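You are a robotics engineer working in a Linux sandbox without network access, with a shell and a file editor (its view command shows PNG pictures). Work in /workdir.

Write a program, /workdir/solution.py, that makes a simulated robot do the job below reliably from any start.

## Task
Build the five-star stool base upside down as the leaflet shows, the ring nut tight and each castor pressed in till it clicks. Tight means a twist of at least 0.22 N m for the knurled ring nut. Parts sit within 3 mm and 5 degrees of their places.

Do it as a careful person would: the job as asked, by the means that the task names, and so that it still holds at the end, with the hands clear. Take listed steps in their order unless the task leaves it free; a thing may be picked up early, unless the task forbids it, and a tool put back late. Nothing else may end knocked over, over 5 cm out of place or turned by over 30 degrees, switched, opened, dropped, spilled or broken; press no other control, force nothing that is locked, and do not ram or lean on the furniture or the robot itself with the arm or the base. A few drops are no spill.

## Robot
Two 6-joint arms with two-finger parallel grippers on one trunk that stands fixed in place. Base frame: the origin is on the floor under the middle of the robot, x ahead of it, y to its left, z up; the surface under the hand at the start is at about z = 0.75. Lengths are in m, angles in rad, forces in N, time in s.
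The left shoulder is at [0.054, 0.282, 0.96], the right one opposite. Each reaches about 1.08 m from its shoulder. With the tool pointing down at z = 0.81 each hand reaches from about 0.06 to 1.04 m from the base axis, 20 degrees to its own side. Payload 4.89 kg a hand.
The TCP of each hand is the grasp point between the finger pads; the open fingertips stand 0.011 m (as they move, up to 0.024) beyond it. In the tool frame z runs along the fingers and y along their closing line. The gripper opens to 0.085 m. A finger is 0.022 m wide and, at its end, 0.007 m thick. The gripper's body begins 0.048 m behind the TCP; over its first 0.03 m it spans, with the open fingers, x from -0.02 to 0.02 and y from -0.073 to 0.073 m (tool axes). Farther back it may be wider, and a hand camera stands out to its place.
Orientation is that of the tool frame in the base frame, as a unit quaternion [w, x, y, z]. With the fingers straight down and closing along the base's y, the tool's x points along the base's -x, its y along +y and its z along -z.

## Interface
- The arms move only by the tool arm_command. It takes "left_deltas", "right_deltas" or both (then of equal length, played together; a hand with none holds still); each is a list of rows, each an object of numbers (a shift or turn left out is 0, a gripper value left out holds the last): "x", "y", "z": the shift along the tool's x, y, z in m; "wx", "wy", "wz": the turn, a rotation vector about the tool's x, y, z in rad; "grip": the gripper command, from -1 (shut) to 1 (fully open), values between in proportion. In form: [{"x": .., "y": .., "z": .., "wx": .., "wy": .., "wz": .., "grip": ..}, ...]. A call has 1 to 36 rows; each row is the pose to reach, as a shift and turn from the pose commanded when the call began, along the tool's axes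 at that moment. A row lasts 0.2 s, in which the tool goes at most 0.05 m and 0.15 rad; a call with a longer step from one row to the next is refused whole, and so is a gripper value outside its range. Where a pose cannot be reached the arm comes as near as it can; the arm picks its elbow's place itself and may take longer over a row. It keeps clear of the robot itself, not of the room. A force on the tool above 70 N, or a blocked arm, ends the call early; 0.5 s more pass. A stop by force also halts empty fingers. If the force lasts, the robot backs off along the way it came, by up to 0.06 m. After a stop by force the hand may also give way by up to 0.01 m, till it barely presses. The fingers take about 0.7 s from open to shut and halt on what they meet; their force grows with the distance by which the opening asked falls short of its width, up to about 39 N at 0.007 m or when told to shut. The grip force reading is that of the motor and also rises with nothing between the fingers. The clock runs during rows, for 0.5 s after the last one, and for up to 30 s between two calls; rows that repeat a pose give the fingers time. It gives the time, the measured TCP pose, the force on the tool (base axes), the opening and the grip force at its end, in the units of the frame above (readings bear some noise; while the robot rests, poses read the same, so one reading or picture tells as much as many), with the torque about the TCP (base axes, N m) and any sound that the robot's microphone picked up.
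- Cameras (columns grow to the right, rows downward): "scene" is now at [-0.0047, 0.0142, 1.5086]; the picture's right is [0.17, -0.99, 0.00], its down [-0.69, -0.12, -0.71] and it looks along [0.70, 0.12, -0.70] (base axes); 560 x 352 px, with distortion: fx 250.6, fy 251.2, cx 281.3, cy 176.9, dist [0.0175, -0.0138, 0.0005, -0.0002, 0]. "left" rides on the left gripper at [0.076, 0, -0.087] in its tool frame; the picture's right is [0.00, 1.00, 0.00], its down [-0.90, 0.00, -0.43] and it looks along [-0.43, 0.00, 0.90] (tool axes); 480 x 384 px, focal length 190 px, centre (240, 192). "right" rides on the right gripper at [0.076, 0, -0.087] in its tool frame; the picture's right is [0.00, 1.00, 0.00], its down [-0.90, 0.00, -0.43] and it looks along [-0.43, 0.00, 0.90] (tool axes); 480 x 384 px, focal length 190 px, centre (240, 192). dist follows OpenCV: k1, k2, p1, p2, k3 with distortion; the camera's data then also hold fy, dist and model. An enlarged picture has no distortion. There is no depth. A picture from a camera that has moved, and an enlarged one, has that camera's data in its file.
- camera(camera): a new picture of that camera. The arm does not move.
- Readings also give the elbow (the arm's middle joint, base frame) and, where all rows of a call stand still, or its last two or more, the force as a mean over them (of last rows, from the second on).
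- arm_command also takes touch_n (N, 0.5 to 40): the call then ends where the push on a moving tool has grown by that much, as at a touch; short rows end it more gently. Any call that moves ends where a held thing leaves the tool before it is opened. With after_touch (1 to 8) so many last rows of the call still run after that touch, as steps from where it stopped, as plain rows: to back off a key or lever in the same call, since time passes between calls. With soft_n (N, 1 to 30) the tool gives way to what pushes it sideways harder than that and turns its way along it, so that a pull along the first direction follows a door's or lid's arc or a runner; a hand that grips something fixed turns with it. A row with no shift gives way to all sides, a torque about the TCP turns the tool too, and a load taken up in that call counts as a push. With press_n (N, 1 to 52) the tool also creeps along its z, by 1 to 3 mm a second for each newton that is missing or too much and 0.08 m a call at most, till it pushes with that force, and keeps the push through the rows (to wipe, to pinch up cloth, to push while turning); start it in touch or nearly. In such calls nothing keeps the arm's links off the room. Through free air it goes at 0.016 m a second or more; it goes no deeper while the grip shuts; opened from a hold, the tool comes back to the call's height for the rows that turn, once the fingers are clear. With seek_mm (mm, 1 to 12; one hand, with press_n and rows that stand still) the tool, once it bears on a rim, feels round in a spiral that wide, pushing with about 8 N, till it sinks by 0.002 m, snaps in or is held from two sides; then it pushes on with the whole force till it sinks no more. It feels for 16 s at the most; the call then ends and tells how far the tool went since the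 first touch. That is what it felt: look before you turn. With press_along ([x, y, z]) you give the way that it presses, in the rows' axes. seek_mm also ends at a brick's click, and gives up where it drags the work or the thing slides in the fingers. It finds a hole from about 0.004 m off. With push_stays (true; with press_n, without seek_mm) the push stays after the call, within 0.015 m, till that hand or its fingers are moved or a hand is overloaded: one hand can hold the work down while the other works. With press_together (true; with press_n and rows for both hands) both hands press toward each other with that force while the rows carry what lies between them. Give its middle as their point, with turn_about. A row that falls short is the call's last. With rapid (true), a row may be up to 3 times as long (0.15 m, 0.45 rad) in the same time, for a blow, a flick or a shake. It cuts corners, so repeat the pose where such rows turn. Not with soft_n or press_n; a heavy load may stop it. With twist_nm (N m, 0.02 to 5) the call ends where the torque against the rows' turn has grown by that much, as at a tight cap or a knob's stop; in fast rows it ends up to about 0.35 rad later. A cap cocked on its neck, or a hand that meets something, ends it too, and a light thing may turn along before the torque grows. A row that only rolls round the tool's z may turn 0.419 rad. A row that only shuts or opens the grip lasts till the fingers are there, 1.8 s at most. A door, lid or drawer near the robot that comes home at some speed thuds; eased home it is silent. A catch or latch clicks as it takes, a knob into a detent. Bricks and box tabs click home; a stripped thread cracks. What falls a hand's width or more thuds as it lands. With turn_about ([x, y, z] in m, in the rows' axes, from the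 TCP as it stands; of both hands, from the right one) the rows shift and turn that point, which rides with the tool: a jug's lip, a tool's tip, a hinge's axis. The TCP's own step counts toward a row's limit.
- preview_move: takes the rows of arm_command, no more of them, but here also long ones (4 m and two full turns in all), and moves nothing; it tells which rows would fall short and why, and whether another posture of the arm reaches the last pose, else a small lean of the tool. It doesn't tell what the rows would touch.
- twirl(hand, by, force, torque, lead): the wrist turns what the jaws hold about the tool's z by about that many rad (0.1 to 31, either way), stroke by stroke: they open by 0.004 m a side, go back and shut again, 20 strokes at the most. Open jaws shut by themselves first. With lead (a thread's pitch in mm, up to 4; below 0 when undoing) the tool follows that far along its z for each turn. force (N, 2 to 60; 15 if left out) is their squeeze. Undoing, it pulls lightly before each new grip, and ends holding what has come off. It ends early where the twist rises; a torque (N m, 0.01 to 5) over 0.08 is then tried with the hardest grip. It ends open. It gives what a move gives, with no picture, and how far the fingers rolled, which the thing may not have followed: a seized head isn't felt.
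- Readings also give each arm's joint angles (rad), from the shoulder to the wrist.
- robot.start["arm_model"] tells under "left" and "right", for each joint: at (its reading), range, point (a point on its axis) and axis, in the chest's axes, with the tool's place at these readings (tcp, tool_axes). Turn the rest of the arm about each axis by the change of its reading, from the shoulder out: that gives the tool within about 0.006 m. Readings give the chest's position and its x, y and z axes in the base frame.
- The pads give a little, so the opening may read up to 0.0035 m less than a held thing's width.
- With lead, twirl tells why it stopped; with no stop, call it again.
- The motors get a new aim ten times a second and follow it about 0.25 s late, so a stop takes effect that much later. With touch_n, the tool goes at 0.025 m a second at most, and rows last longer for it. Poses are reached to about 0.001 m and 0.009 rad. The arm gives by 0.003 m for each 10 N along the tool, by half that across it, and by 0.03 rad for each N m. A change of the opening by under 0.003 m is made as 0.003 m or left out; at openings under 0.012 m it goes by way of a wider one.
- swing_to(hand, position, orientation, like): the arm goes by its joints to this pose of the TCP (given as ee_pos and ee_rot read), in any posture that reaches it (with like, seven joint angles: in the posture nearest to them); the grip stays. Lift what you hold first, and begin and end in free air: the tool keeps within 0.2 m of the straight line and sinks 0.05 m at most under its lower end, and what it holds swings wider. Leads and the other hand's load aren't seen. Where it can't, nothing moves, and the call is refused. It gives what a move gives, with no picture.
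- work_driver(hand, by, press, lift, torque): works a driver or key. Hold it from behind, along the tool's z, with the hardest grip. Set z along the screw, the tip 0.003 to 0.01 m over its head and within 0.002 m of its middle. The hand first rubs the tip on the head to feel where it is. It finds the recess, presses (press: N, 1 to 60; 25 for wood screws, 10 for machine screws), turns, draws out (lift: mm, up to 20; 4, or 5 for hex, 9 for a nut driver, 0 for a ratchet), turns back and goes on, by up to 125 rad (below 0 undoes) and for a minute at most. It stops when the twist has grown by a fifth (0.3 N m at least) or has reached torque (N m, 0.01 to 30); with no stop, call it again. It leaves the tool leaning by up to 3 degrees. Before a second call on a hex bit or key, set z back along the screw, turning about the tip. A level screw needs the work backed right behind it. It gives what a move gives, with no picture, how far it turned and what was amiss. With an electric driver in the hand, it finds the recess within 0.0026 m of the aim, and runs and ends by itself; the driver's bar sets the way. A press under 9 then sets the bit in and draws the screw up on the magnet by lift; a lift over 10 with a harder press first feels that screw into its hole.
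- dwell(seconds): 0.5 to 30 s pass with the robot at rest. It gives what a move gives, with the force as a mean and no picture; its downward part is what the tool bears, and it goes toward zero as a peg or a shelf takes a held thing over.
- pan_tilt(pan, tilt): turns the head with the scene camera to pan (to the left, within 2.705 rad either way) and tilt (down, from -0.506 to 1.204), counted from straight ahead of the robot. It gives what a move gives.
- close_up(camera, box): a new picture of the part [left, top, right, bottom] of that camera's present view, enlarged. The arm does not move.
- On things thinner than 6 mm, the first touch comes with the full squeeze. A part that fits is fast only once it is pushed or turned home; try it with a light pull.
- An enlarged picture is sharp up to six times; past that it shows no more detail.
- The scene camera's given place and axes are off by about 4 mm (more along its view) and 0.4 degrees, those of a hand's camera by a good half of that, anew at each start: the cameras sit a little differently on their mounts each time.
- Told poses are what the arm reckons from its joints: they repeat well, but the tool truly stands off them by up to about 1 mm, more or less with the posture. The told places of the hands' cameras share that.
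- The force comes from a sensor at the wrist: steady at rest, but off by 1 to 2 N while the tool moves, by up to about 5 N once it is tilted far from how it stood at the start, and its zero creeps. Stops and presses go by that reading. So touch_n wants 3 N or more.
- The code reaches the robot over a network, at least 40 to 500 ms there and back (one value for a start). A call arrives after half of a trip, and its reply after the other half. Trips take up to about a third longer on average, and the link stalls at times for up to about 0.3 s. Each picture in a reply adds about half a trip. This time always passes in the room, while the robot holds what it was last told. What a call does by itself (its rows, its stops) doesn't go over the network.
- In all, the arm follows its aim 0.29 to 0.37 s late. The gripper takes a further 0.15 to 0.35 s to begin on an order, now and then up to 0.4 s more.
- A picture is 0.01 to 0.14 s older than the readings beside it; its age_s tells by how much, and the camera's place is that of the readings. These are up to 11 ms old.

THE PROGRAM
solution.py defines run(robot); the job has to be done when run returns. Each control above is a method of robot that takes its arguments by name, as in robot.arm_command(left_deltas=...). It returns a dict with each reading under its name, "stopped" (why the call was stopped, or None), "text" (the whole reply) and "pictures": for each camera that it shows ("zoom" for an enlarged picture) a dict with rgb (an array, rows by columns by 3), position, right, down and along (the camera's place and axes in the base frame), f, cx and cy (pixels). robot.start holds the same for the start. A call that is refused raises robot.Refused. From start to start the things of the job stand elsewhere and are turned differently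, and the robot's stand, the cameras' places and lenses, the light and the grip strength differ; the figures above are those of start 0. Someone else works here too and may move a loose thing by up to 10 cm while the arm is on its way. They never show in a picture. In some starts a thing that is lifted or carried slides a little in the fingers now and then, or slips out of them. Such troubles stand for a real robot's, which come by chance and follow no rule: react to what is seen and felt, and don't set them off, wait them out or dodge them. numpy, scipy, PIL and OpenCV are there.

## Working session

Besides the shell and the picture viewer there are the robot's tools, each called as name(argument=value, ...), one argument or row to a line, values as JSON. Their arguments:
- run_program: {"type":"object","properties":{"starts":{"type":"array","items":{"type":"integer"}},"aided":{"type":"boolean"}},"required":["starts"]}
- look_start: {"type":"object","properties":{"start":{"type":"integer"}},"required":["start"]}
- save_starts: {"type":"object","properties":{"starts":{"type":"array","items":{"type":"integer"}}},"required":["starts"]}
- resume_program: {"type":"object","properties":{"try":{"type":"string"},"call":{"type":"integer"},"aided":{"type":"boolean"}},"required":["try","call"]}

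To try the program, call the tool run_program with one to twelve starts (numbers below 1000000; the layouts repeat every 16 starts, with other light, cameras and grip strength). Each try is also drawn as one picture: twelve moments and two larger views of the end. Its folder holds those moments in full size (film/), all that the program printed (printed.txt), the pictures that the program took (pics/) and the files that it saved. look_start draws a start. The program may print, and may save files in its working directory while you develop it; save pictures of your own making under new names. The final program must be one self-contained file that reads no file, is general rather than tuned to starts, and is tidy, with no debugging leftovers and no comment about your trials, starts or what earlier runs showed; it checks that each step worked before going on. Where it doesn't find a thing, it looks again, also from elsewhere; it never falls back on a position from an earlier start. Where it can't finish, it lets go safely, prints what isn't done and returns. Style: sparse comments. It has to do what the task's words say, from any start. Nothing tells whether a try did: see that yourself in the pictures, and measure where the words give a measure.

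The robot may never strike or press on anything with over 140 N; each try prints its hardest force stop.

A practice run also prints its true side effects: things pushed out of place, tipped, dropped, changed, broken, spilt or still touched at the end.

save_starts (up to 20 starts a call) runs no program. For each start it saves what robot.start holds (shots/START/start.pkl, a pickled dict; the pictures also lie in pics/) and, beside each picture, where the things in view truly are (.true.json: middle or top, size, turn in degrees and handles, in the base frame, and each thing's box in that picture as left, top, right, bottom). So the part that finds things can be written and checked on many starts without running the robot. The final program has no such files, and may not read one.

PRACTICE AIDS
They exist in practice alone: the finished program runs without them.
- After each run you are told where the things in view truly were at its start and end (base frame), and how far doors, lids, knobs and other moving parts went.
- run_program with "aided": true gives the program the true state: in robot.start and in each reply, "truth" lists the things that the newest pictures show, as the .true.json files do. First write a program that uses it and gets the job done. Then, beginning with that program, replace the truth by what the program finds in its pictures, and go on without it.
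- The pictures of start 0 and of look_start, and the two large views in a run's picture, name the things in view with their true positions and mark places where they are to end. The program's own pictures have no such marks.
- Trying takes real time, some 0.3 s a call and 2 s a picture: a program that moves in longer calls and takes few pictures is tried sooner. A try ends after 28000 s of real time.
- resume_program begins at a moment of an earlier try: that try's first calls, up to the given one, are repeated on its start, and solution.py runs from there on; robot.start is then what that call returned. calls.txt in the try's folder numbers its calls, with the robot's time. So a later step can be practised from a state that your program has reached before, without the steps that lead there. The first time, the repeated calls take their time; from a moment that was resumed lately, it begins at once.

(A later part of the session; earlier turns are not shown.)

```bash
cd /workdir && wc -l src/*.py && cat src/70_job.py
```

```text
   94 src/10_geom.py
  272 src/20_shapes.py
  324 src/30_vision.py
  186 src/40_bench.py
  137 src/50_arm.py
  250 src/60_plan.py
  449 src/70_job.py
 1712 total
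# ---------------------------------------------------------------- the job

LEAD = 3.0 / (2 * np.pi)
TIGHT = 0.4


def lifted(pose, height):
    """The tool drawn off upward, in the plane of its pads."""
    return shift(unit(Z - pose[2, 1] * pose[:3, 1]) * height) @ pose


def screw(hand, angle, swing, **options):
    steps = np.linspace(0, angle, int(angle / swing) + 2)[1:]
    return hand.move(*[hand.pose @ shift(Z * a * LEAD) @ turn(Z * a) for a in steps], swing=0.4, **options)


def trailing(castor, tools):
    """These tool poses, once they have swivelled the castor to trail away from the hub."""
    outward, trail = castor.seat.parent.seat.parent.pose[:3, 0], castor.pose[:3, 0]
    return about(castor.pose[:3, 3], Z * np.arctan2(np.cross(trail, outward)[2], trail @ outward)) @ tools


def seems_seated(thing, seat):
    error = inv(seat.parent.pose @ seat.place) @ thing.pose
    return (norm(error[:2, 3]) < 7 and error[2, 3] < 7 and tilt_of(error) < 12 * DEG
            and (thing.shape is not LEG or error[0, 0] > 0.99))


def require(condition, trouble):
    if not condition:
        raise Setback(trouble)
    return condition


def require_seated(thing, condition):
    if not condition:
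        thing.seat, thing.home = None, False
        raise Setback(f'a {thing.shape.name} is not in its seat')


class Job:
    def __init__(self, robot):
        self.robot = robot
        self.hands = self.left, self.right = Hand(robot, 'left', 1), Hand(robot, 'right', -1)
        self.bench = Bench()
        self.planner = Planner(self.bench, self.hands)
        self.unsure = True
        self.viewpoints = cycle([(555, 0), (555, 30), (520, -50), (580, 70)])

    # moving

    def travel(self, hand, goal, gap=None):
        """Goes to the goal, as low as what lies on the way allows."""
        path = hand.route(goal)
        for height in np.arange(path[:, 2, 3].min(), 1100, 8):
            path[:, 2, 3] = np.maximum(path[:, 2, 3], height)
            room = self.planner.clearance(hand, path, max(gap or 0, hand.gap), [hand.load]).min()
            if hand.load:
                room = min(room, self.bench.room(apply(path @ hand.hold, hand.load.shape.hull), [hand.load]).min())
            if room > (16 if hand.load else 30):
                break
        require(hand.move(path[0], *path[::3], path[-1], goal, gap=gap), 'the way was not clear, or the part slipped')

    def park(self, hand, parked=True):
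        """Takes the hand out to its side or back in, passing before the bench."""
        if hand.parked != parked:
            self.travel(hand, shift(400, 50 + 220 * hand.side, 1150) @ DOWN)
            if parked:
                self.travel(hand, shift(410, 50 + 670 * hand.side, 1150) @ DOWN)
            hand.parked = parked

    def use(self, hand):
        self.park(self.right if hand is self.left else self.left)
        self.park(hand, False)

    def release(self, hand, opening):
        hand.load = None
        hand.grip(opening)
        hand.move(lifted(hand.pose, 45), pace=25)

    # looking

    def view_from(self, hand, place, target=None):
        tool = shift(place) @ tilted(-10) @ shift(-hand.camera[:3, 3])
        self.travel(hand, tool if target is None else self.planner.eased(hand, tool, target), OPEN)

    def overview(self):
        """Wide and enlarged pictures of the whole bench, each time from another viewpoint."""
        wide, tiles = [], []
        x, aside = next(self.viewpoints)
        for hand, y in sorted([(self.left, 470), (self.right, -150)], key=lambda entry: entry[0].parked):
            self.park(hand, False)
            self.view_from(hand, (x, y + aside, 1280))
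            wide.append(hand.look())
            hand.cast = wide[-1].cast()
            tiles += [hand.look(np.array([(ahead, y + side + half, TABLE + 20) for half in (-215, 215)]))
                      for ahead in (625, 900) for side in (-160, 160)]
        return wide, tiles

    def survey(self, counts):
        """Looks over the whole bench, forgets the parts that have gone, and finds so many of each."""
        bench, (wide, tiles) = self.bench, self.overview()
        for shape in LEG_BOARD, CASTOR_BOARD:
            require(bench.find(shape, 1, wide), f'the {shape.name} was not found')
        bench.find(LEAFLET, 1, wide)
        for thing in bench.loose(*KIT):
            if fit(thing.shape, thing.pose, best_views(tiles + wide, thing.shape, thing.pose), LEVEL).score < 0.7:
                bench.things.remove(thing)
        for effort, shape in product(range(3), sorted(counts, key=lambda shape: -shape.radius)):
            if effort < 2 or shape is self.planner.due and not bench.loose(shape):
                bench.find(shape, counts[shape], tiles + wide, effort)

    def check_star(self):
        """Finds again what is built so far."""
        self.use(self.left)
        centre = self.bench.seated(HUB)[0].middle
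        self.view_from(self.left, (centre[0] - 70, centre[1], 1200))
        view = self.left.look(centre + disc(300, 100))
        require(self.bench.follow_star(view), 'the base was not found')
        for leg in self.bench.seated(LEG):
            self.measure(leg, view, FLAT)

    def measure(self, thing, view, spread=FREE):
        match = self.bench.match(thing, view, spread)
        expected = thing.home and apart(thing.shape, match.pose, thing.pose) < 2.5
        found = match.score > (0.42 if expected else 0.62)
        if found:
            self.bench.displace(thing, match.pose)
        return found

    def inspect(self, hand, thing, spread=FREE):
        return self.measure(thing, hand.look(around(thing.middle, thing.shape.radius + 12)), spread)

    def search_near(self, thing):
        """Looks round the place where the thing was, and gives what it finds of that kind."""
        hand = min(self.hands, key=lambda hand: norm(thing.middle - hand.base) + 150 * hand.parked)
        shape, count = thing.shape, len(self.bench.all(thing.shape))
        self.use(hand)
        self.view_from(hand, thing.middle + (-110, 0, 330), thing.middle)
        self.bench.things.remove(thing)
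        views = [hand.look(thing.middle + disc(130 + shape.radius, 20))]
        require(any(self.bench.find(shape, count, views, effort) for effort in range(3)),
                f'a {shape.name} is not where it was')
        return self.bench.things[-1]

    def calibrate(self, hand, shape):
        """Finds how the camera sits on its mount, from views of one part from several sides."""
        things = require(self.bench.loose(shape), f'a {shape.name} was not found')
        thing = min(things, key=lambda it: norm(it.middle - hand.base) + 300 * len(self.bench.failures(it)))
        views, poses = [], []
        self.use(hand)
        self.bench.mishaps.append(shift(thing.middle))
        for yaw, tilt in (100, 10), (0, 20), (-100, 10), (0, -15):
            tool = shift(thing.middle) @ turn(Z * yaw * DEG) @ tilted(tilt) @ shift(-15, 0, -125)
            self.travel(hand, self.planner.eased(hand, tool, thing.middle), OPEN)
            views.append(hand.look(around(thing.middle, thing.shape.radius + 10)))
            require(self.measure(thing, views[-1]), f'a {thing.shape.name} is not where it was')
            poses.append(thing.pose)
        match = fit_mount(shape, poses, views)
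        log('mount', hand.name, hand.mount[:3, 3], rotvec(hand.mount) / DEG, match.score, match.pose[:3, 3])  # DEV
        if match.score < 0.8:
            hand.mount = np.eye(4)
            raise Setback('the views do not agree')
        hand.calibrated = True
        self.bench.mishaps.pop()

    # handling

    def approach(self, things):
        """Brings a hand over one of the things, and gives the plan that a close look bears out."""
        plan = require(self.planner.plan(things) or self.planner.plan([self.search_near(things[0])]),
                       f'no way to take a {things[0].shape.name}')
        for attempt in range(5):
            hand, thing = plan.hand, plan.thing
            self.use(hand)
            self.bench.mishaps.append(thing.pose @ plan.grip.pose)
            self.travel(hand, lifted(thing.pose @ plan.grip.pose, 55), plan.opening)
            if seen := self.inspect(hand, thing) and self.bench.vacant(thing):
                self.bench.mishaps.pop()
            else:
                thing = self.search_near(thing)
            plan = require(self.planner.plan([thing]), f'no way to take a {thing.shape.name}')
            change = inv(hand.pose) @ lifted(thing.pose @ plan.grip.pose, 55)
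            if seen and (plan.hand, plan.thing) == (hand, thing) and (norm(rotvec(change)) < 0.4 or attempt > 1):
                return plan
        raise Setback(f'a {things[0].shape.name} keeps moving')

    def grasp(self, hand, thing, tool, width, opening):
        if norm(rotvec(inv(hand.pose) @ tool)) > 0.4:
            self.travel(hand, lifted(tool, 50), opening)
        hand.move(lifted(tool, 48), gap=opening)
        require(hand.move(tool, touch_n=8), f'the fingers met something at a {thing.shape.name}')
        hand.grip(0)
        log('  grip', hand.gap, width, hand.force)  # DEV
        require(abs(hand.gap - width) < 4.5, f'the fingers missed a {thing.shape.name}')

    def carry(self, things):
        plan = self.approach(things)
        hand, thing, grip = plan.hand, plan.thing, plan.grip
        log('carry', thing.shape.name, hand.name, 'cost', plan.cost, thing.middle, 'to', 'seat' if plan.seat else 'spot', plan.goal[:3, 3], 'tilts', 180 - tilt_of(thing.pose @ grip.pose) / DEG, 180 - tilt_of(plan.goal @ grip.pose) / DEG)  # DEV
        self.bench.mishaps.append(thing.pose @ grip.pose)
        self.grasp(hand, thing, thing.pose @ grip.pose, grip.width, plan.opening)
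        hand.load, hand.hold, hand.source = thing, inv(grip.pose), thing.pose
        require(hand.move(shift(Z * 24) @ hand.pose, pace=13), f'a {thing.shape.name} slipped')
        if plan.seat:
            self.insert(plan)
        else:
            self.set_down(hand, plan.goal)
            if thing.shape is HUB:
                thing.seat, thing.home = Seat(None, plan.goal), True
        self.bench.mishaps.pop()

    def set_down(self, hand, pose):
        """Lays the held part down, making up for how it has turned in the fingers as far as the arm can."""
        thing, shape = hand.load, hand.load.shape
        self.travel(hand, shift(Z * 20) @ pose @ inv(hand.hold))
        self.inspect(hand, thing)
        hand.hold = inv(hand.pose) @ thing.pose
        for left in 0, 0.5, 1:
            goal = about(apply(pose, shape.middle), left * rotvec(thing.pose @ inv(pose))) @ pose
            tool = shift(Z * (shape.bottom(pose) - shape.bottom(goal))) @ goal @ inv(hand.hold)
            if np.isfinite(self.planner.effort(hand, tool[None], hand.gap, [thing])[0]):
                break
        log('  lay', left, rotvec(thing.pose @ inv(pose)) / DEG)  # DEV
        hand.move(shift(Z * 8) @ tool)
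        hand.move(shift(Z * -1.5) @ tool, touch_n=4)
        self.release(hand, hand.gap + 14)
        thing.pose = pose

    def line_up(self, hand, seat):
        """Sets the held part just over its seat, with both in one picture. Gives the pose that it is to reach."""
        thing, parent = hand.load, seat.parent
        for _ in range(4):
            mouth = apply(parent.pose @ seat.place, Z * 20)
            view = hand.look(np.vstack([around(thing.middle, thing.shape.radius + 6),
                                        around(mouth, 30 if thing.shape in (SLEEVE, CASTOR) else 65)]))
            require(self.measure(thing, view), f'a {thing.shape.name} shifted in the fingers')
            hand.hold = inv(hand.pose) @ thing.pose
            require(self.measure(parent, view, STEADY if parent.shape is SLEEVE else FLAT),
                    f'the {parent.shape.name} is not where it was')
            goal = parent.pose @ seat.place
            if thing.shape is not LEG:
                goal = shift(goal[:3, 3]) @ turn(bend(thing.pose[:3, 2], Z)) @ attitude_of(thing.pose)
            over = shift(Z * (thing.shape.stroke + 4)) @ goal
            close = apart(thing.shape, thing.pose, over) < 3
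            log('  off', thing.pose[:3, 3] - goal[:3, 3], rotvec(inv(goal) @ thing.pose) / DEG)  # DEV
            require(hand.align(over @ inv(hand.hold)), f'a {thing.shape.name} could not be lined up')
            if close:
                break
        return goal

    def insert(self, plan):
        hand, thing, shape = plan.hand, plan.thing, plan.thing.shape
        self.travel(hand, shift(Z * (shape.stroke + 16)) @ plan.goal @ inv(hand.hold))
        for nudge in 0, 0, 1.8, -1.8:
            goal = self.line_up(hand, plan.seat)
            if nudge:
                hand.move(shift(unit((goal - hand.pose @ hand.camera)[:2, 3]) * nudge, 0) @ hand.pose)
            weight, entry = hand.force[2], Z * (6 if shape is NUT else 10)
            require(hand.move(shift(-entry) @ hand.pose, pace=3.5), f'a {shape.name} slipped')
            log('  enter', thing.pose[:3, 3] - goal[:3, 3], hand.force, weight)  # DEV
            if hand.force[2] - weight < 4:
                break
            hand.move(shift(entry) @ hand.pose)
        else:
            raise Setback(f'a {shape.name} would not go in')
        hand.move(shift(Z * (goal[2, 3] - thing.pose[2, 3] - 2)) @ hand.pose, touch_n=6)
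        log('  down', thing.pose[:3, 3] - goal[:3, 3], hand.force)  # DEV
        thing.seat, thing.home = plan.seat, shape is CASTOR and hand.clicked
        if plan.grip is PRESS_GRIP and not thing.home and self.planner.strain(hand, trailing(thing, hand.pose[None])) < 9:
            return self.press(hand, thing)
        self.release(hand, plan.grip.width + 10)
        if shape not in (NUT, CASTOR):
            self.confirm(hand, thing, goal)

    def confirm(self, hand, thing, goal):
        """Checks by sight that the part sits fully down in its seat."""
        thing.pose = goal
        view = hand.look(around(thing.middle, thing.shape.radius + 12))
        seated, free = (self.bench.match(thing, view, spread) for spread in (FLAT, FREE))
        thing.home = (seated.score > max(0.55, free.score - 0.15) and apart(thing.shape, seated.pose, goal) < 5
                      and (free.score < seated.score + 0.04 or apply(free.pose, thing.shape.middle)[2] < thing.middle[2] + 2.5))
        thing.pose = seated.pose if thing.home else free.pose
        require_seated(thing, thing.home)

    def recheck(self, thing):
        """Takes a close look at a part that seems to sit in its seat."""
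        hand, goal = self.left, thing.seat.parent.pose @ thing.seat.place
        tool = shift(apply(goal, thing.shape.middle) + Z * 70) @ turn(Z * len(self.bench.failures(thing))) @ DOWN
        self.use(hand)
        self.travel(hand, tool, OPEN)
        self.confirm(hand, thing, goal)

    def tighten(self, nut):
        """Runs the nut down stroke by stroke, slowly near the end, and then makes it tight."""
        hand, plate, grip = self.left, nut.seat.parent, GRIPS[NUT][0]
        self.use(hand)

        def start():
            tool = shift(nut.pose[:3, 3]) @ grip.pose
            return tool @ turn(Z * (hand.posture(tool[None]).roll[0] - 2.8))

        self.travel(hand, lifted(start(), 20), 72)
        for _ in range(8):
            view = hand.look(around(plate.middle + Z * 8, 56))
            require(self.measure(plate, view, FLAT), 'the base is not where it was')
            require_seated(nut, self.measure(nut, view))
            free = (nut.pose[2, 3] - plate.pose[2, 3] - 16.5) / LEAD
            hand.align(start())
            rest = hand.torque[2]
            hand.grip(0)
            log('  nut', free, hand.gap, hand.force, hand.torque)  # DEV
            require(abs(hand.gap - grip.width) < 4.5, 'the fingers missed the nut')
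            quick = np.clip(free, 0.1, 5.2)
            if not (screw(hand, quick, 0.14, twist_nm=0.25) and screw(hand, 5.3 - quick, 0.06, twist_nm=0.25)):
                nut.home = free < 7 and self.wrench(hand, rest)
                self.release(hand, 72)
                require(nut.home, 'the nut is not tight')
                self.inspect(hand, nut)
                return self.check_star()
            nut.pose = shift(Z * -5.3 * LEAD) @ nut.pose
            hand.grip(72)
            hand.move(*[hand.pose @ turn(Z * -a) for a in np.linspace(0, 5.3, 15)[1:]], swing=0.4)
        raise Setback('the nut does not run down')

    @staticmethod
    def wrench(hand, rest):
        """Turns on in small steps till the twist stays high. Bearing down keeps the base from turning along."""
        twists = [0, 0]
        for force in 16, 24, 32:
            hand.move(*[hand.pose] * 4, press_n=force, push_stays=True)
            for _ in range(8):
                screw(hand, 0.012, 0.012, press_n=force, push_stays=True)
                log('  twist', hand.force, hand.torque, hand.posture(hand.pose[None]).roll * 100, hand.pose[:3, 3])  # DEV
                twists.append(hand.torque[2] - rest)
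                if min(np.mean(twists[-3:]), np.median(twists[-3:])) > TIGHT:
                    return True
        return False

    def regrip(self, castor):
        """Takes a castor that stands loose in its sleeve from straight above, and presses it."""
        hand, sleeve = self.left, castor.seat.parent
        self.use(hand)
        castor.pose = (shift(apply(sleeve.pose, Z * 6)) @ turn(bend(castor.pose[:3, 2], Z)) @ attitude_of(castor.pose))
        grips = np.array(spins(180)) @ PRESS_GRIP.pose
        first, last = (self.planner.strain(hand, tools) for tools in (castor.pose @ grips, trailing(castor, castor.pose @ grips)))
        grip = grips[np.argmin(first + np.minimum(last, 9) + (0, 1.5))]
        self.travel(hand, lifted(castor.pose @ grip, 55), 70)
        expected = castor.pose
        require_seated(castor, self.inspect(hand, castor, LEVEL) and norm(castor.pose[:3, 3] - expected[:3, 3]) < 6)
        self.grasp(hand, castor, castor.pose @ grip, PRESS_GRIP.width, 70)
        hand.load, hand.hold = castor, inv(grip)
        self.press(hand, castor)

    def press(self, hand, castor):
        """Swivels the held castor to trail outward, and presses it till it clicks."""
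        tool = trailing(castor, hand.pose)
        roll = hand.posture(tool[None]).roll[0]
        hand.move(*hand.route(tool @ turn(Z * (roll - np.clip(roll, -2.95, 2.95))))[3::3], twist_nm=0.3)
        log('  swivelled', castor.pose[:3, 3] - castor.seat.parent.pose[:3, 3], hand.force, hand.torque)  # DEV
        lowest = hand.pose[2, 3] - 12
        for force in 12, 20, 26, 32, 38, 44, 50:
            hand.move(*[hand.pose] * 6, press_n=force)
            log('  press', force, castor.pose[:3, 3] - castor.seat.parent.pose[:3, 3], hand.force)  # DEV
            castor.home = hand.clicked
            if castor.home or hand.pose[2, 3] < lowest:
                break
        self.release(hand, 66)
        castor.pose[2, 3] = castor.seat.parent.pose[2, 3] + castor.seat.place[2, 3]
        require(castor.home, 'a castor did not click')

    # the order of work

    def let_go(self):
        """Lays down whatever a hand holds, and draws the hands off."""
        for hand in self.hands:
            if hand.load and hand.gap > 5 and not hand.load.seat:
                self.set_down(hand, hand.source)
            elif hand.pose[2, 3] < 950:
                self.release(hand, hand.gap + 12)

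    def take_stock(self):
        self.let_go()
        if not self.left.calibrated:
            self.survey({HUB: 1, CASTOR: 3})
            self.calibrate(self.right, CASTOR)
            self.calibrate(self.left, HUB)
            self.bench.things.clear()
        if self.bench.seated(HUB):
            self.check_star()
        self.survey(KIT)
        self.unsure = False

    def advance(self, shape):
        """Takes the next step toward having all parts of that shape home."""
        bench, planner = self.bench, self.planner
        planner.due = shape
        if self.unsure:
            self.take_stock()
        for thing, seat in product(bench.loose(shape), bench.open_seats(shape)):
            if seems_seated(thing, seat) and len(bench.failures(thing)) < 2:
                thing.seat = seat
                bench.mishaps.append(shift(thing.middle))
        for thing in bench.seated(shape):
            if not thing.home:
                return {NUT: self.tighten, CASTOR: self.regrip}.get(shape, self.recheck)(thing)
        things = require(bench.loose(shape), f'a {shape.name} was not found')
        if shape is HUB:
            planner.choose_site()
        self.carry(shape in (HUB, LEG) and planner.in_the_way() or things)

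    def lacking(self, shape):
        return KIT[shape] - sum(thing.home for thing in self.bench.seated(shape))

    def build(self):
        for shape in KIT:
            setbacks = []
            for _ in range(50):
                lacking = self.lacking(shape)
                if not lacking or setbacks.count(lacking) > 5:
                    break
                try:
                    self.advance(shape)
                    checkpoint(self)  # DEV
                except (Setback, self.robot.Refused) as trouble:
                    print(f'Trying again: {trouble}.')
                    log('SETBACK', trouble)  # DEV
                    self.unsure = True
                    setbacks.append(lacking)
            if self.lacking(shape):
                break

    def finish(self):
        for _ in range(3):
            try:
                self.let_go()
                for hand in self.hands:
                    self.park(hand)
                return
            except (Setback, self.robot.Refused) as trouble:
                print(f'Trying again: {trouble}.')


def run(robot):
    job = Job(robot)
    job.build()
    job.finish()
    undone = [f'{job.lacking(shape)} x {shape.name}' for shape in KIT if job.lacking(shape)]
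    print('Not fitted: ' + ', '.join(undone) if undone else 'The base is built.')
```

```bash
cd /workdir && cat src/10_geom.py src/20_shapes.py
```

```text
"""Builds the five-star stool base: hub, legs, plate, ring nut, sleeves, castors.

Parts are found and measured by fitting edge models to the hand cameras' pictures.
Lengths are in mm, angles in rad, and poses are 4 x 4 matrices in the base frame.
"""
from collections import namedtuple
from functools import cached_property, reduce
from itertools import cycle, product

import cv2
import numpy as np
from numpy.linalg import inv, norm
from scipy.spatial.distance import cdist
from scipy.spatial.transform import Rotation

X, Y, Z = np.eye(3)
DEG = np.pi / 180
TABLE = 750.0
BOARD = 9.0


# ---------------------------------------------------------------- geometry

def shift(*offset):
    pose = np.eye(4)
    pose[:3, 3] = np.hstack(offset)
    return pose


def turn(vector):
    pose = np.eye(4)
    pose[:3, :3] = cv2.Rodrigues(np.array(vector, float))[0]
    return pose


def frame(x, y, z, origin):
    pose = np.eye(4)
    pose[:3] = np.column_stack([x, y, z, origin])
    return pose


def apply(pose, points):
    """Points carried by one pose or by each of a stack of poses."""
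    moved = np.asarray(points) @ np.swapaxes(pose[..., :3, :3], -1, -2)
    return moved + (pose[..., None, :3, 3] if np.ndim(points) > 1 else pose[..., :3, 3])


def about(point, vector):
    return shift(point) @ turn(vector) @ shift(-np.asarray(point))


def rotvec(pose):
    return Rotation.from_matrix(pose[:3, :3]).as_rotvec()


def unit(v):
    return v / (norm(v, axis=-1, keepdims=True) + 1e-12)


def bend(a, b):
    """The shortest turn from one direction to another."""
    return unit(np.cross(a, b)) * np.arccos(np.clip(a @ b, -1, 1))


def attitude_of(pose):
    return shift(-pose[:3, 3]) @ pose


def level(angle):
    return np.array([np.cos(angle), np.sin(angle), 0])


def tilt_of(pose):
    return np.arccos(np.clip(pose[..., 2, 2], -1, 1))


def spins(step, span=360):
    return [turn(Z * a * DEG) for a in np.arange(0, span, step)]


def leans(*angles):
    return [np.eye(4)] + [turn(level(a * DEG) * b * DEG) for b in angles for a in range(0, 360, 45)]


def around(point, radius):
    return point + radius * unit(np.array(list(product((-1.0, 0, 1), repeat=3))))


def disc(radius, step):
    side = np.arange(-(radius // step), radius // step + 1) * step
    x, y = np.meshgrid(side, side)
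    return np.dstack([x, y, 0.0 * x])[np.hypot(x, y) <= radius]


# ---------------------------------------------------------------- part models

def slab(v, low, high):
    return np.abs(v - (low + high) / 2) - (high - low) / 2


def common(*distances):
    return reduce(np.maximum, distances)


def joined(*distances):
    return reduce(np.minimum, distances)


def radial(x, y):
    return np.sqrt(x * x + y * y)


def ring(radius, z, x=0, y=0, arc=(0, 360), spacing=2.0):
    count = max(int((arc[1] - arc[0]) * DEG * radius / spacing), 20)
    a = np.linspace(*arc, count, endpoint=False) * DEG
    return np.column_stack([x + radius * np.cos(a), y + radius * np.sin(a), z + 0 * a,
                            -np.sin(a), np.cos(a), 0 * a])


def line(*corners, spacing=2.0):
    rows = []
    for p, q in zip(np.array(corners, float), np.array(corners[1:], float)):
        count = max(int(norm(q - p) / spacing), 2)
        part = (np.arange(count)[:, None] + 0.7) / (count + 0.4)
        rows.append(np.hstack([p + part * (q - p), np.tile(unit(q - p), (count, 1))]))
    return np.vstack(rows)


def placed(pose, edges):
    edges = np.vstack(edges)
    return np.hstack([apply(pose, edges[:, :3]), edges[:, 3:] @ pose[:3, :3].T])


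def mirrored(*edges):
    return [*edges, placed(np.diag([1.0, -1, 1, 1]), edges)]


class Shape:
    """A rigid part: a distance function, sharp edges (point, tangent), and the blunt edges and round
    flanks that show in profile only. It lies on the flat in one of its rests, and against other things in one
    of its tumbles. Twins are turns after which it looks much the same, ups are the axes that may stand
    plumb, and its stroke is how far it goes into its seat."""
    RAY = np.cumsum(np.geomspace(0.8, 5, 48)).astype(np.float32)
    blunt = flanks = twins = ()
    round, ups = False, (Z,)
    rests = yaws = (np.eye(4),)
    tumbles = [spin @ turn(Y * tilt * DEG) for tilt in range(0, 181, 20)
               for spin in spins(360 / (1 + int(17 * np.sin(tilt * DEG))))]
    grain, cover, stroke = 3.0, 0.25, 0.0

    def __init__(self):
        self.edges = np.vstack(self.edges)
        self.middle = np.array(self.middle, float)
        self.radius = norm(self.edges[:, :3] - self.middle, axis=1).max()
        _, first = np.unique(self.edges[:, :3] // 7, axis=0, return_index=True)
        self.hull = self.edges[first, :3]
        self.sketches = {}

    def hides(self, points, eye):
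        points = points.astype(np.float32)
        ray = unit(eye.astype(np.float32) - points)
        steps = self.RAY[self.RAY < 1.5 * self.radius]
        x, y, z = (points[:, k, None] + ray[:, k, None] * steps for k in range(3))
        return (self.solid(x, y, z) < -0.2).any(axis=1)

    def outline(self, eye):
        """The edges that show from a point given in the part's own frame."""
        edges = [self.edges]
        for edge in self.blunt:
            edges.append(edge[self.solid(*(edge[:, :3] + 1.5 * unit(edge[:, :3] - eye)).T) > -0.15])
        for pose, radius, low, high in self.flanks:
            x, y, _ = apply(inv(pose), eye)
            half = np.arccos(min(radius / (np.hypot(x, y) + 1e-9), 1))
            for side in (-half, half):
                foot = radius * level(np.arctan2(y, x) + side)
                edge = placed(pose, [line(foot + Z * low, foot + Z * high, spacing=1.2)])
                edges.append(edge[self.solid(*edge[:, :3].T) < 0.5])
        edges = np.vstack(edges)
        edges = edges[np.abs((unit(eye - edges[:, :3]) * edges[:, 3:]).sum(axis=1)) < 0.96]
        return edges[~self.hides(edges[:, :3], eye)]

    def sketch(self, eye):
        """A thinned outline, shared between nearby viewpoints."""
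        offset = eye - self.middle
        key = (*np.round(unit(offset) * 6).astype(int), round(2 * np.log(norm(offset))))
        if key not in self.sketches:
            edges = self.outline(eye)
            edges = edges if len(edges) > 20 else self.edges
            self.sketches[key] = edges[np.linspace(0, len(edges) - 1, 110).astype(int)]
        return self.sketches[key]

    def distance(self, pose, points):
        local = (points - pose[:3, 3]) @ pose[:3, :3]
        return self.solid(local[..., 0], local[..., 1], local[..., 2])

    def bottom(self, pose):
        return apply(pose, self.edges[:, :3])[:, 2].min()


class Hub(Shape):
    name, colours, middle, yaws = 'hub', ('dark',), (0, 0, 36), spins(6, 72)
    edges = [placed(spin, mirrored(
        line((27.24, 0, 36), (27.24, 11.4, 36), (39.1, 11.4, 36), (39.1, 6.5, 36),
             (52.36, 6.5, 36), (52.36, 30.3, 36), (48.69, 35.37, 36)),
        line((52.36, 0, 1.6), (52.36, 30.3, 1.6), (48.69, 35.37, 1.6), spacing=3),
        line((52.36, 6.5, 6), (52.36, 6.5, 35), spacing=4))) for spin in spins(72)]
    edges += [ring(18.67, 65.8)]

    @staticmethod
    def solid(x, y, z):
        r = radial(x, y)
        a = np.abs((np.arctan2(y, x) + 36 * DEG) % (72 * DEG) - 36 * DEG)
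        u, v = r * np.cos(a), r * np.sin(a)
        body = common(u - 52.36, r * np.cos(a - 36 * DEG) - 60.18, slab(z, 0, 36))
        slot = common(4 - z, 27.24 - u, joined(v - 6.5, common(u - 39.1, v - 11.4)))
        return joined(common(body, -slot), common(r - 22.4, r + z - 86, slab(z, 0, 65.8)))


class Leg(Shape):
    """Its frame is the hub's when it sits in the first slot."""
    name, colours, middle, yaws = 'leg', ('dark', 'light'), (118, 0, 28), spins(4)
    flanks = [(shift(193, 0, 0), 15.25, 4, 32)]
    tumbles = [turn(Y * pitch * DEG) @ turn(X * roll * DEG) for pitch in (0, -9, 9) for roll in range(0, 360, 45)]
    grain, stroke = 4.0, 33.5

    def __init__(self):
        def rim(x, inset=0.0, drop=0.0):
            return x, self.half_width(x) - inset, self.height(x) - drop

        half = [line((27.7, 0, 36), (27.7, 10.95, 36), (38.7, 10.95, 36), (38.7, 6.05, 36),
                     (53.2, 6.05, 36), rim(53.2), spacing=1.2),
                line(rim(53.2, drop=1), rim(177, drop=1), spacing=4),
                line((27.7, 10.95, 9), (27.7, 10.95, 36), spacing=3),
                line((53.2, 14.6, 33), (53.2, 14.6, 0), (177, 9.5, 0), spacing=8)]
        for near in 59.56 + 28.69 * np.arange(4):
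            a, b = rim(near, 2.67), rim(near + 24.54, 2.67)
            half.append(line((a[0], 0, a[2]), a, b, (b[0], 0, b[2]), spacing=2.5))
        self.edges = mirrored(*half) + [ring(15.35, 33.8, 193, spacing=1.2), ring(8.0, 33.3, 193)]
        super().__init__()

    @staticmethod
    def half_width(x):
        return 14.64 - 0.04167 * (x - 53)

    @staticmethod
    def height(x):
        return 35.9 - 0.0913 * (x - 53)

    def solid(self, x, y, z):
        v = np.abs(y)
        tee = joined(common(slab(x, 27.7, 38.7), v - 10.95), common(slab(x, 30, 56), v - 6.05))
        beam = common(slab(x, 53.2, 181), v - self.half_width(x), z - self.height(x) + 1, -z)
        boss = common(slab(radial(x - 193, y), 8.3, 15.25), slab(z, 0, 33.8))
        return joined(common(tee, slab(z, 5, 36)), beam, boss)


class Plate(Shape):
    name, colours, middle, round = 'retaining plate', ('light', 'wood'), (0, 0, 10), True
    stroke = 30.0
    edges = [ring(48.45, 4.2), ring(48.45, 0, spacing=6), ring(27.7, 16), ring(22.86, 16),
             ring(22.86, 1.4)]

    @staticmethod
    def solid(x, y, z):
        r = radial(x, y)
        return joined(common(slab(r, 22.86, 48.45), slab(z, 0, 4.2)),
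                      common(slab(r, 22.86, 27.7), slab(z, 0, 16)))


class Nut(Shape):
    name, colours, middle, round = 'ring nut', ('red',), (0, 0, 8), True
    stroke = 14.0
    edges = [ring(28.17, 15.4), ring(22.6, 15.4), ring(22.6, 1.5), ring(28.17, 0.5, spacing=4)]

    @staticmethod
    def solid(x, y, z):
        return common(slab(radial(x, y), 22.6, 28.17), slab(z, 0, 15.4))


class Sleeve(Shape):
    name, colours, middle, round = 'sleeve', ('light',), (0, 0, 15), True
    rests = [np.eye(4)] + [spin @ turn(Y * 80 * DEG) for spin in spins(15)] + [turn(Y * np.pi)]
    edges = [ring(11.5, 23.5, spacing=1.2), ring(11.5, 20, spacing=1.5), ring(5.7, 22.6, spacing=1.2),
             ring(7.7, 0.6, spacing=0.8), ring(5.7, 0.3, spacing=1.2)]
    flanks = [(np.eye(4), 8.0, 2.5, 20)]
    grain, stroke = 2.0, 20.0

    @staticmethod
    def solid(x, y, z):
        r = radial(x, y)
        outer = joined(common(r - 8, r - z - 7.1, slab(z, 0, 23)), common(r - 11.5, slab(z, 20, 23.5)))
        return common(outer, 5.7 + np.maximum(z - 22.6, 0) - r)


class Castor(Shape):
    """Its origin is the stem's tip; the stem runs along z and the wheels trail along x."""
    name, colours, middle, yaws = 'castor', ('dark',), (16, 0, 58.1), spins(12)
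    stroke, ups = 19.1, (Y, -Y, Z)
    AXLE = frame(Z, -X, -Y, middle)
    rests = [turn(X * 90 * DEG), turn(X * -90 * DEG), turn(Y * 108 * DEG), turn(Y * -73 * DEG)]
    twins = [turn(Y * a * DEG) @ flip for a in range(0, 360, 4) for flip in spins(180)]
    edges = mirrored(placed(AXLE, [
        ring(15.86, 24.5, spacing=3), ring(20.86, 24.5), ring(23.4, 6.86), ring(29.3, 21.1, arc=(98, 256)),
        line((-4, 29, 0), (-4, 29, 21), spacing=1.5), line((-7.1, -28.4, 0), (-7.1, -28.4, 21), spacing=1.5),
        line((-3.6, 26, 0), (-3.6, 26, 21)), line((-6.4, -25.4, 0), (-6.4, -25.4, 21))]))
    edges += [ring(4.2, 0), ring(9, 19.1), ring(9, 21.6)]
    blunt = mirrored(placed(AXLE, [ring(23.44, 24.5), ring(24.88, 23.05), ring(24.88, 8.3)]))
    blunt += [ring(5.4, 1.2, spacing=0.8)]
    flanks = [(AXLE, 24.9, 9, 22), (AXLE, 24.9, -22, -9), (AXLE, 29.3, -21, 21),
              (np.eye(4), 5.45, 2, 18), (np.eye(4), 9.15, 22, 32)]

    @staticmethod
    def solid(x, y, z):
        r, q, v = radial(x - 16, z - 58.1), radial(x, y), np.abs(y)
        wheels = common(r - 24.88, slab(v, 6.86, 24.5), (r + np.abs(v - 15.68) - 32.25) * 0.7)
        hood = common(slab(r, 26.2, 29.3), v - 21.1, z + 0.054 * x - 53.4)
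        stem = joined(common(q - 5.4, q - z - 4.2, slab(z, 0, 30)), common(q - 9, slab(z, 19.1, 42)))
        return joined(wheels, hood, stem, common(r - 20, v - 7))


class Board(Shape):
    """A plywood board with round posts, each given as x, y, radius and height."""
    colours, middle, grain = ('wood',), (0, 0, BOARD), 6.0
    yaws = [turn(Z * a * DEG) for a in range(-40, 41, 2)]

    def __init__(self, name, length, posts):
        self.name, self.half, self.posts = name, (length / 2, 107.3), posts
        a, b = self.half
        self.edges = mirrored(line((a, 0, BOARD), (a, b, BOARD), (-a, b, BOARD), (-a, 0, BOARD), spacing=5))
        self.edges += [ring(radius, height, x, y)[::2] for x, y, radius, height in posts if radius > 10]
        super().__init__()

    def solid(self, x, y, z):
        posts = [common(radial(x - a, y - b) - radius, z - height) for a, b, radius, height in self.posts]
        return joined(common(np.abs(x) - self.half[0], np.abs(y) - self.half[1], z - BOARD), *posts)

    def bottom(self, pose):
        return pose[2, 3]


class Leaflet(Shape):
    name, colours, middle, yaws = 'leaflet', ('light',), (10, 0, 17), Board.yaws
    grain, cover = 8.0, -1.0
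    edges = mirrored(line((0, 0, 0), (0, 212, 0), (60, 212, 104), spacing=6))

    @staticmethod
    def solid(x, y, z):
        return common(slab(x, 0, 191), np.abs(y) - 212, z - 262, 0.5 * z - 0.866 * x)


HUB, LEG, PLATE, NUT, SLEEVE, CASTOR, LEAFLET = Hub(), Leg(), Plate(), Nut(), Sleeve(), Castor(), Leaflet()
KIT = {HUB: 1, LEG: 5, PLATE: 1, NUT: 1, SLEEVE: 5, CASTOR: 5}
SEATS = {
    HUB: (None, []),
    LEG: (HUB, spins(72)),
    PLATE: (HUB, [shift(Z * 36)]),
    NUT: (PLATE, [shift(Z * 16)]),
    SLEEVE: (LEG, [shift(193, 0, 13.8)]),
    CASTOR: (SLEEVE, [shift(Z * 4.4)]),
}
HOLDERS = [(-149.5 + 70 * k, 20 if k % 2 else -51.5, 11.5, 27.0) for k in range(5)]
LEG_BOARD = Board('leg board', 410, [(151, 41, 11.5, 19.0)])
CASTOR_BOARD = Board('castor board', 369, HOLDERS + [(-149 + 67.5 * k, 76.5, 5, 17.0) for k in range(5)])
```

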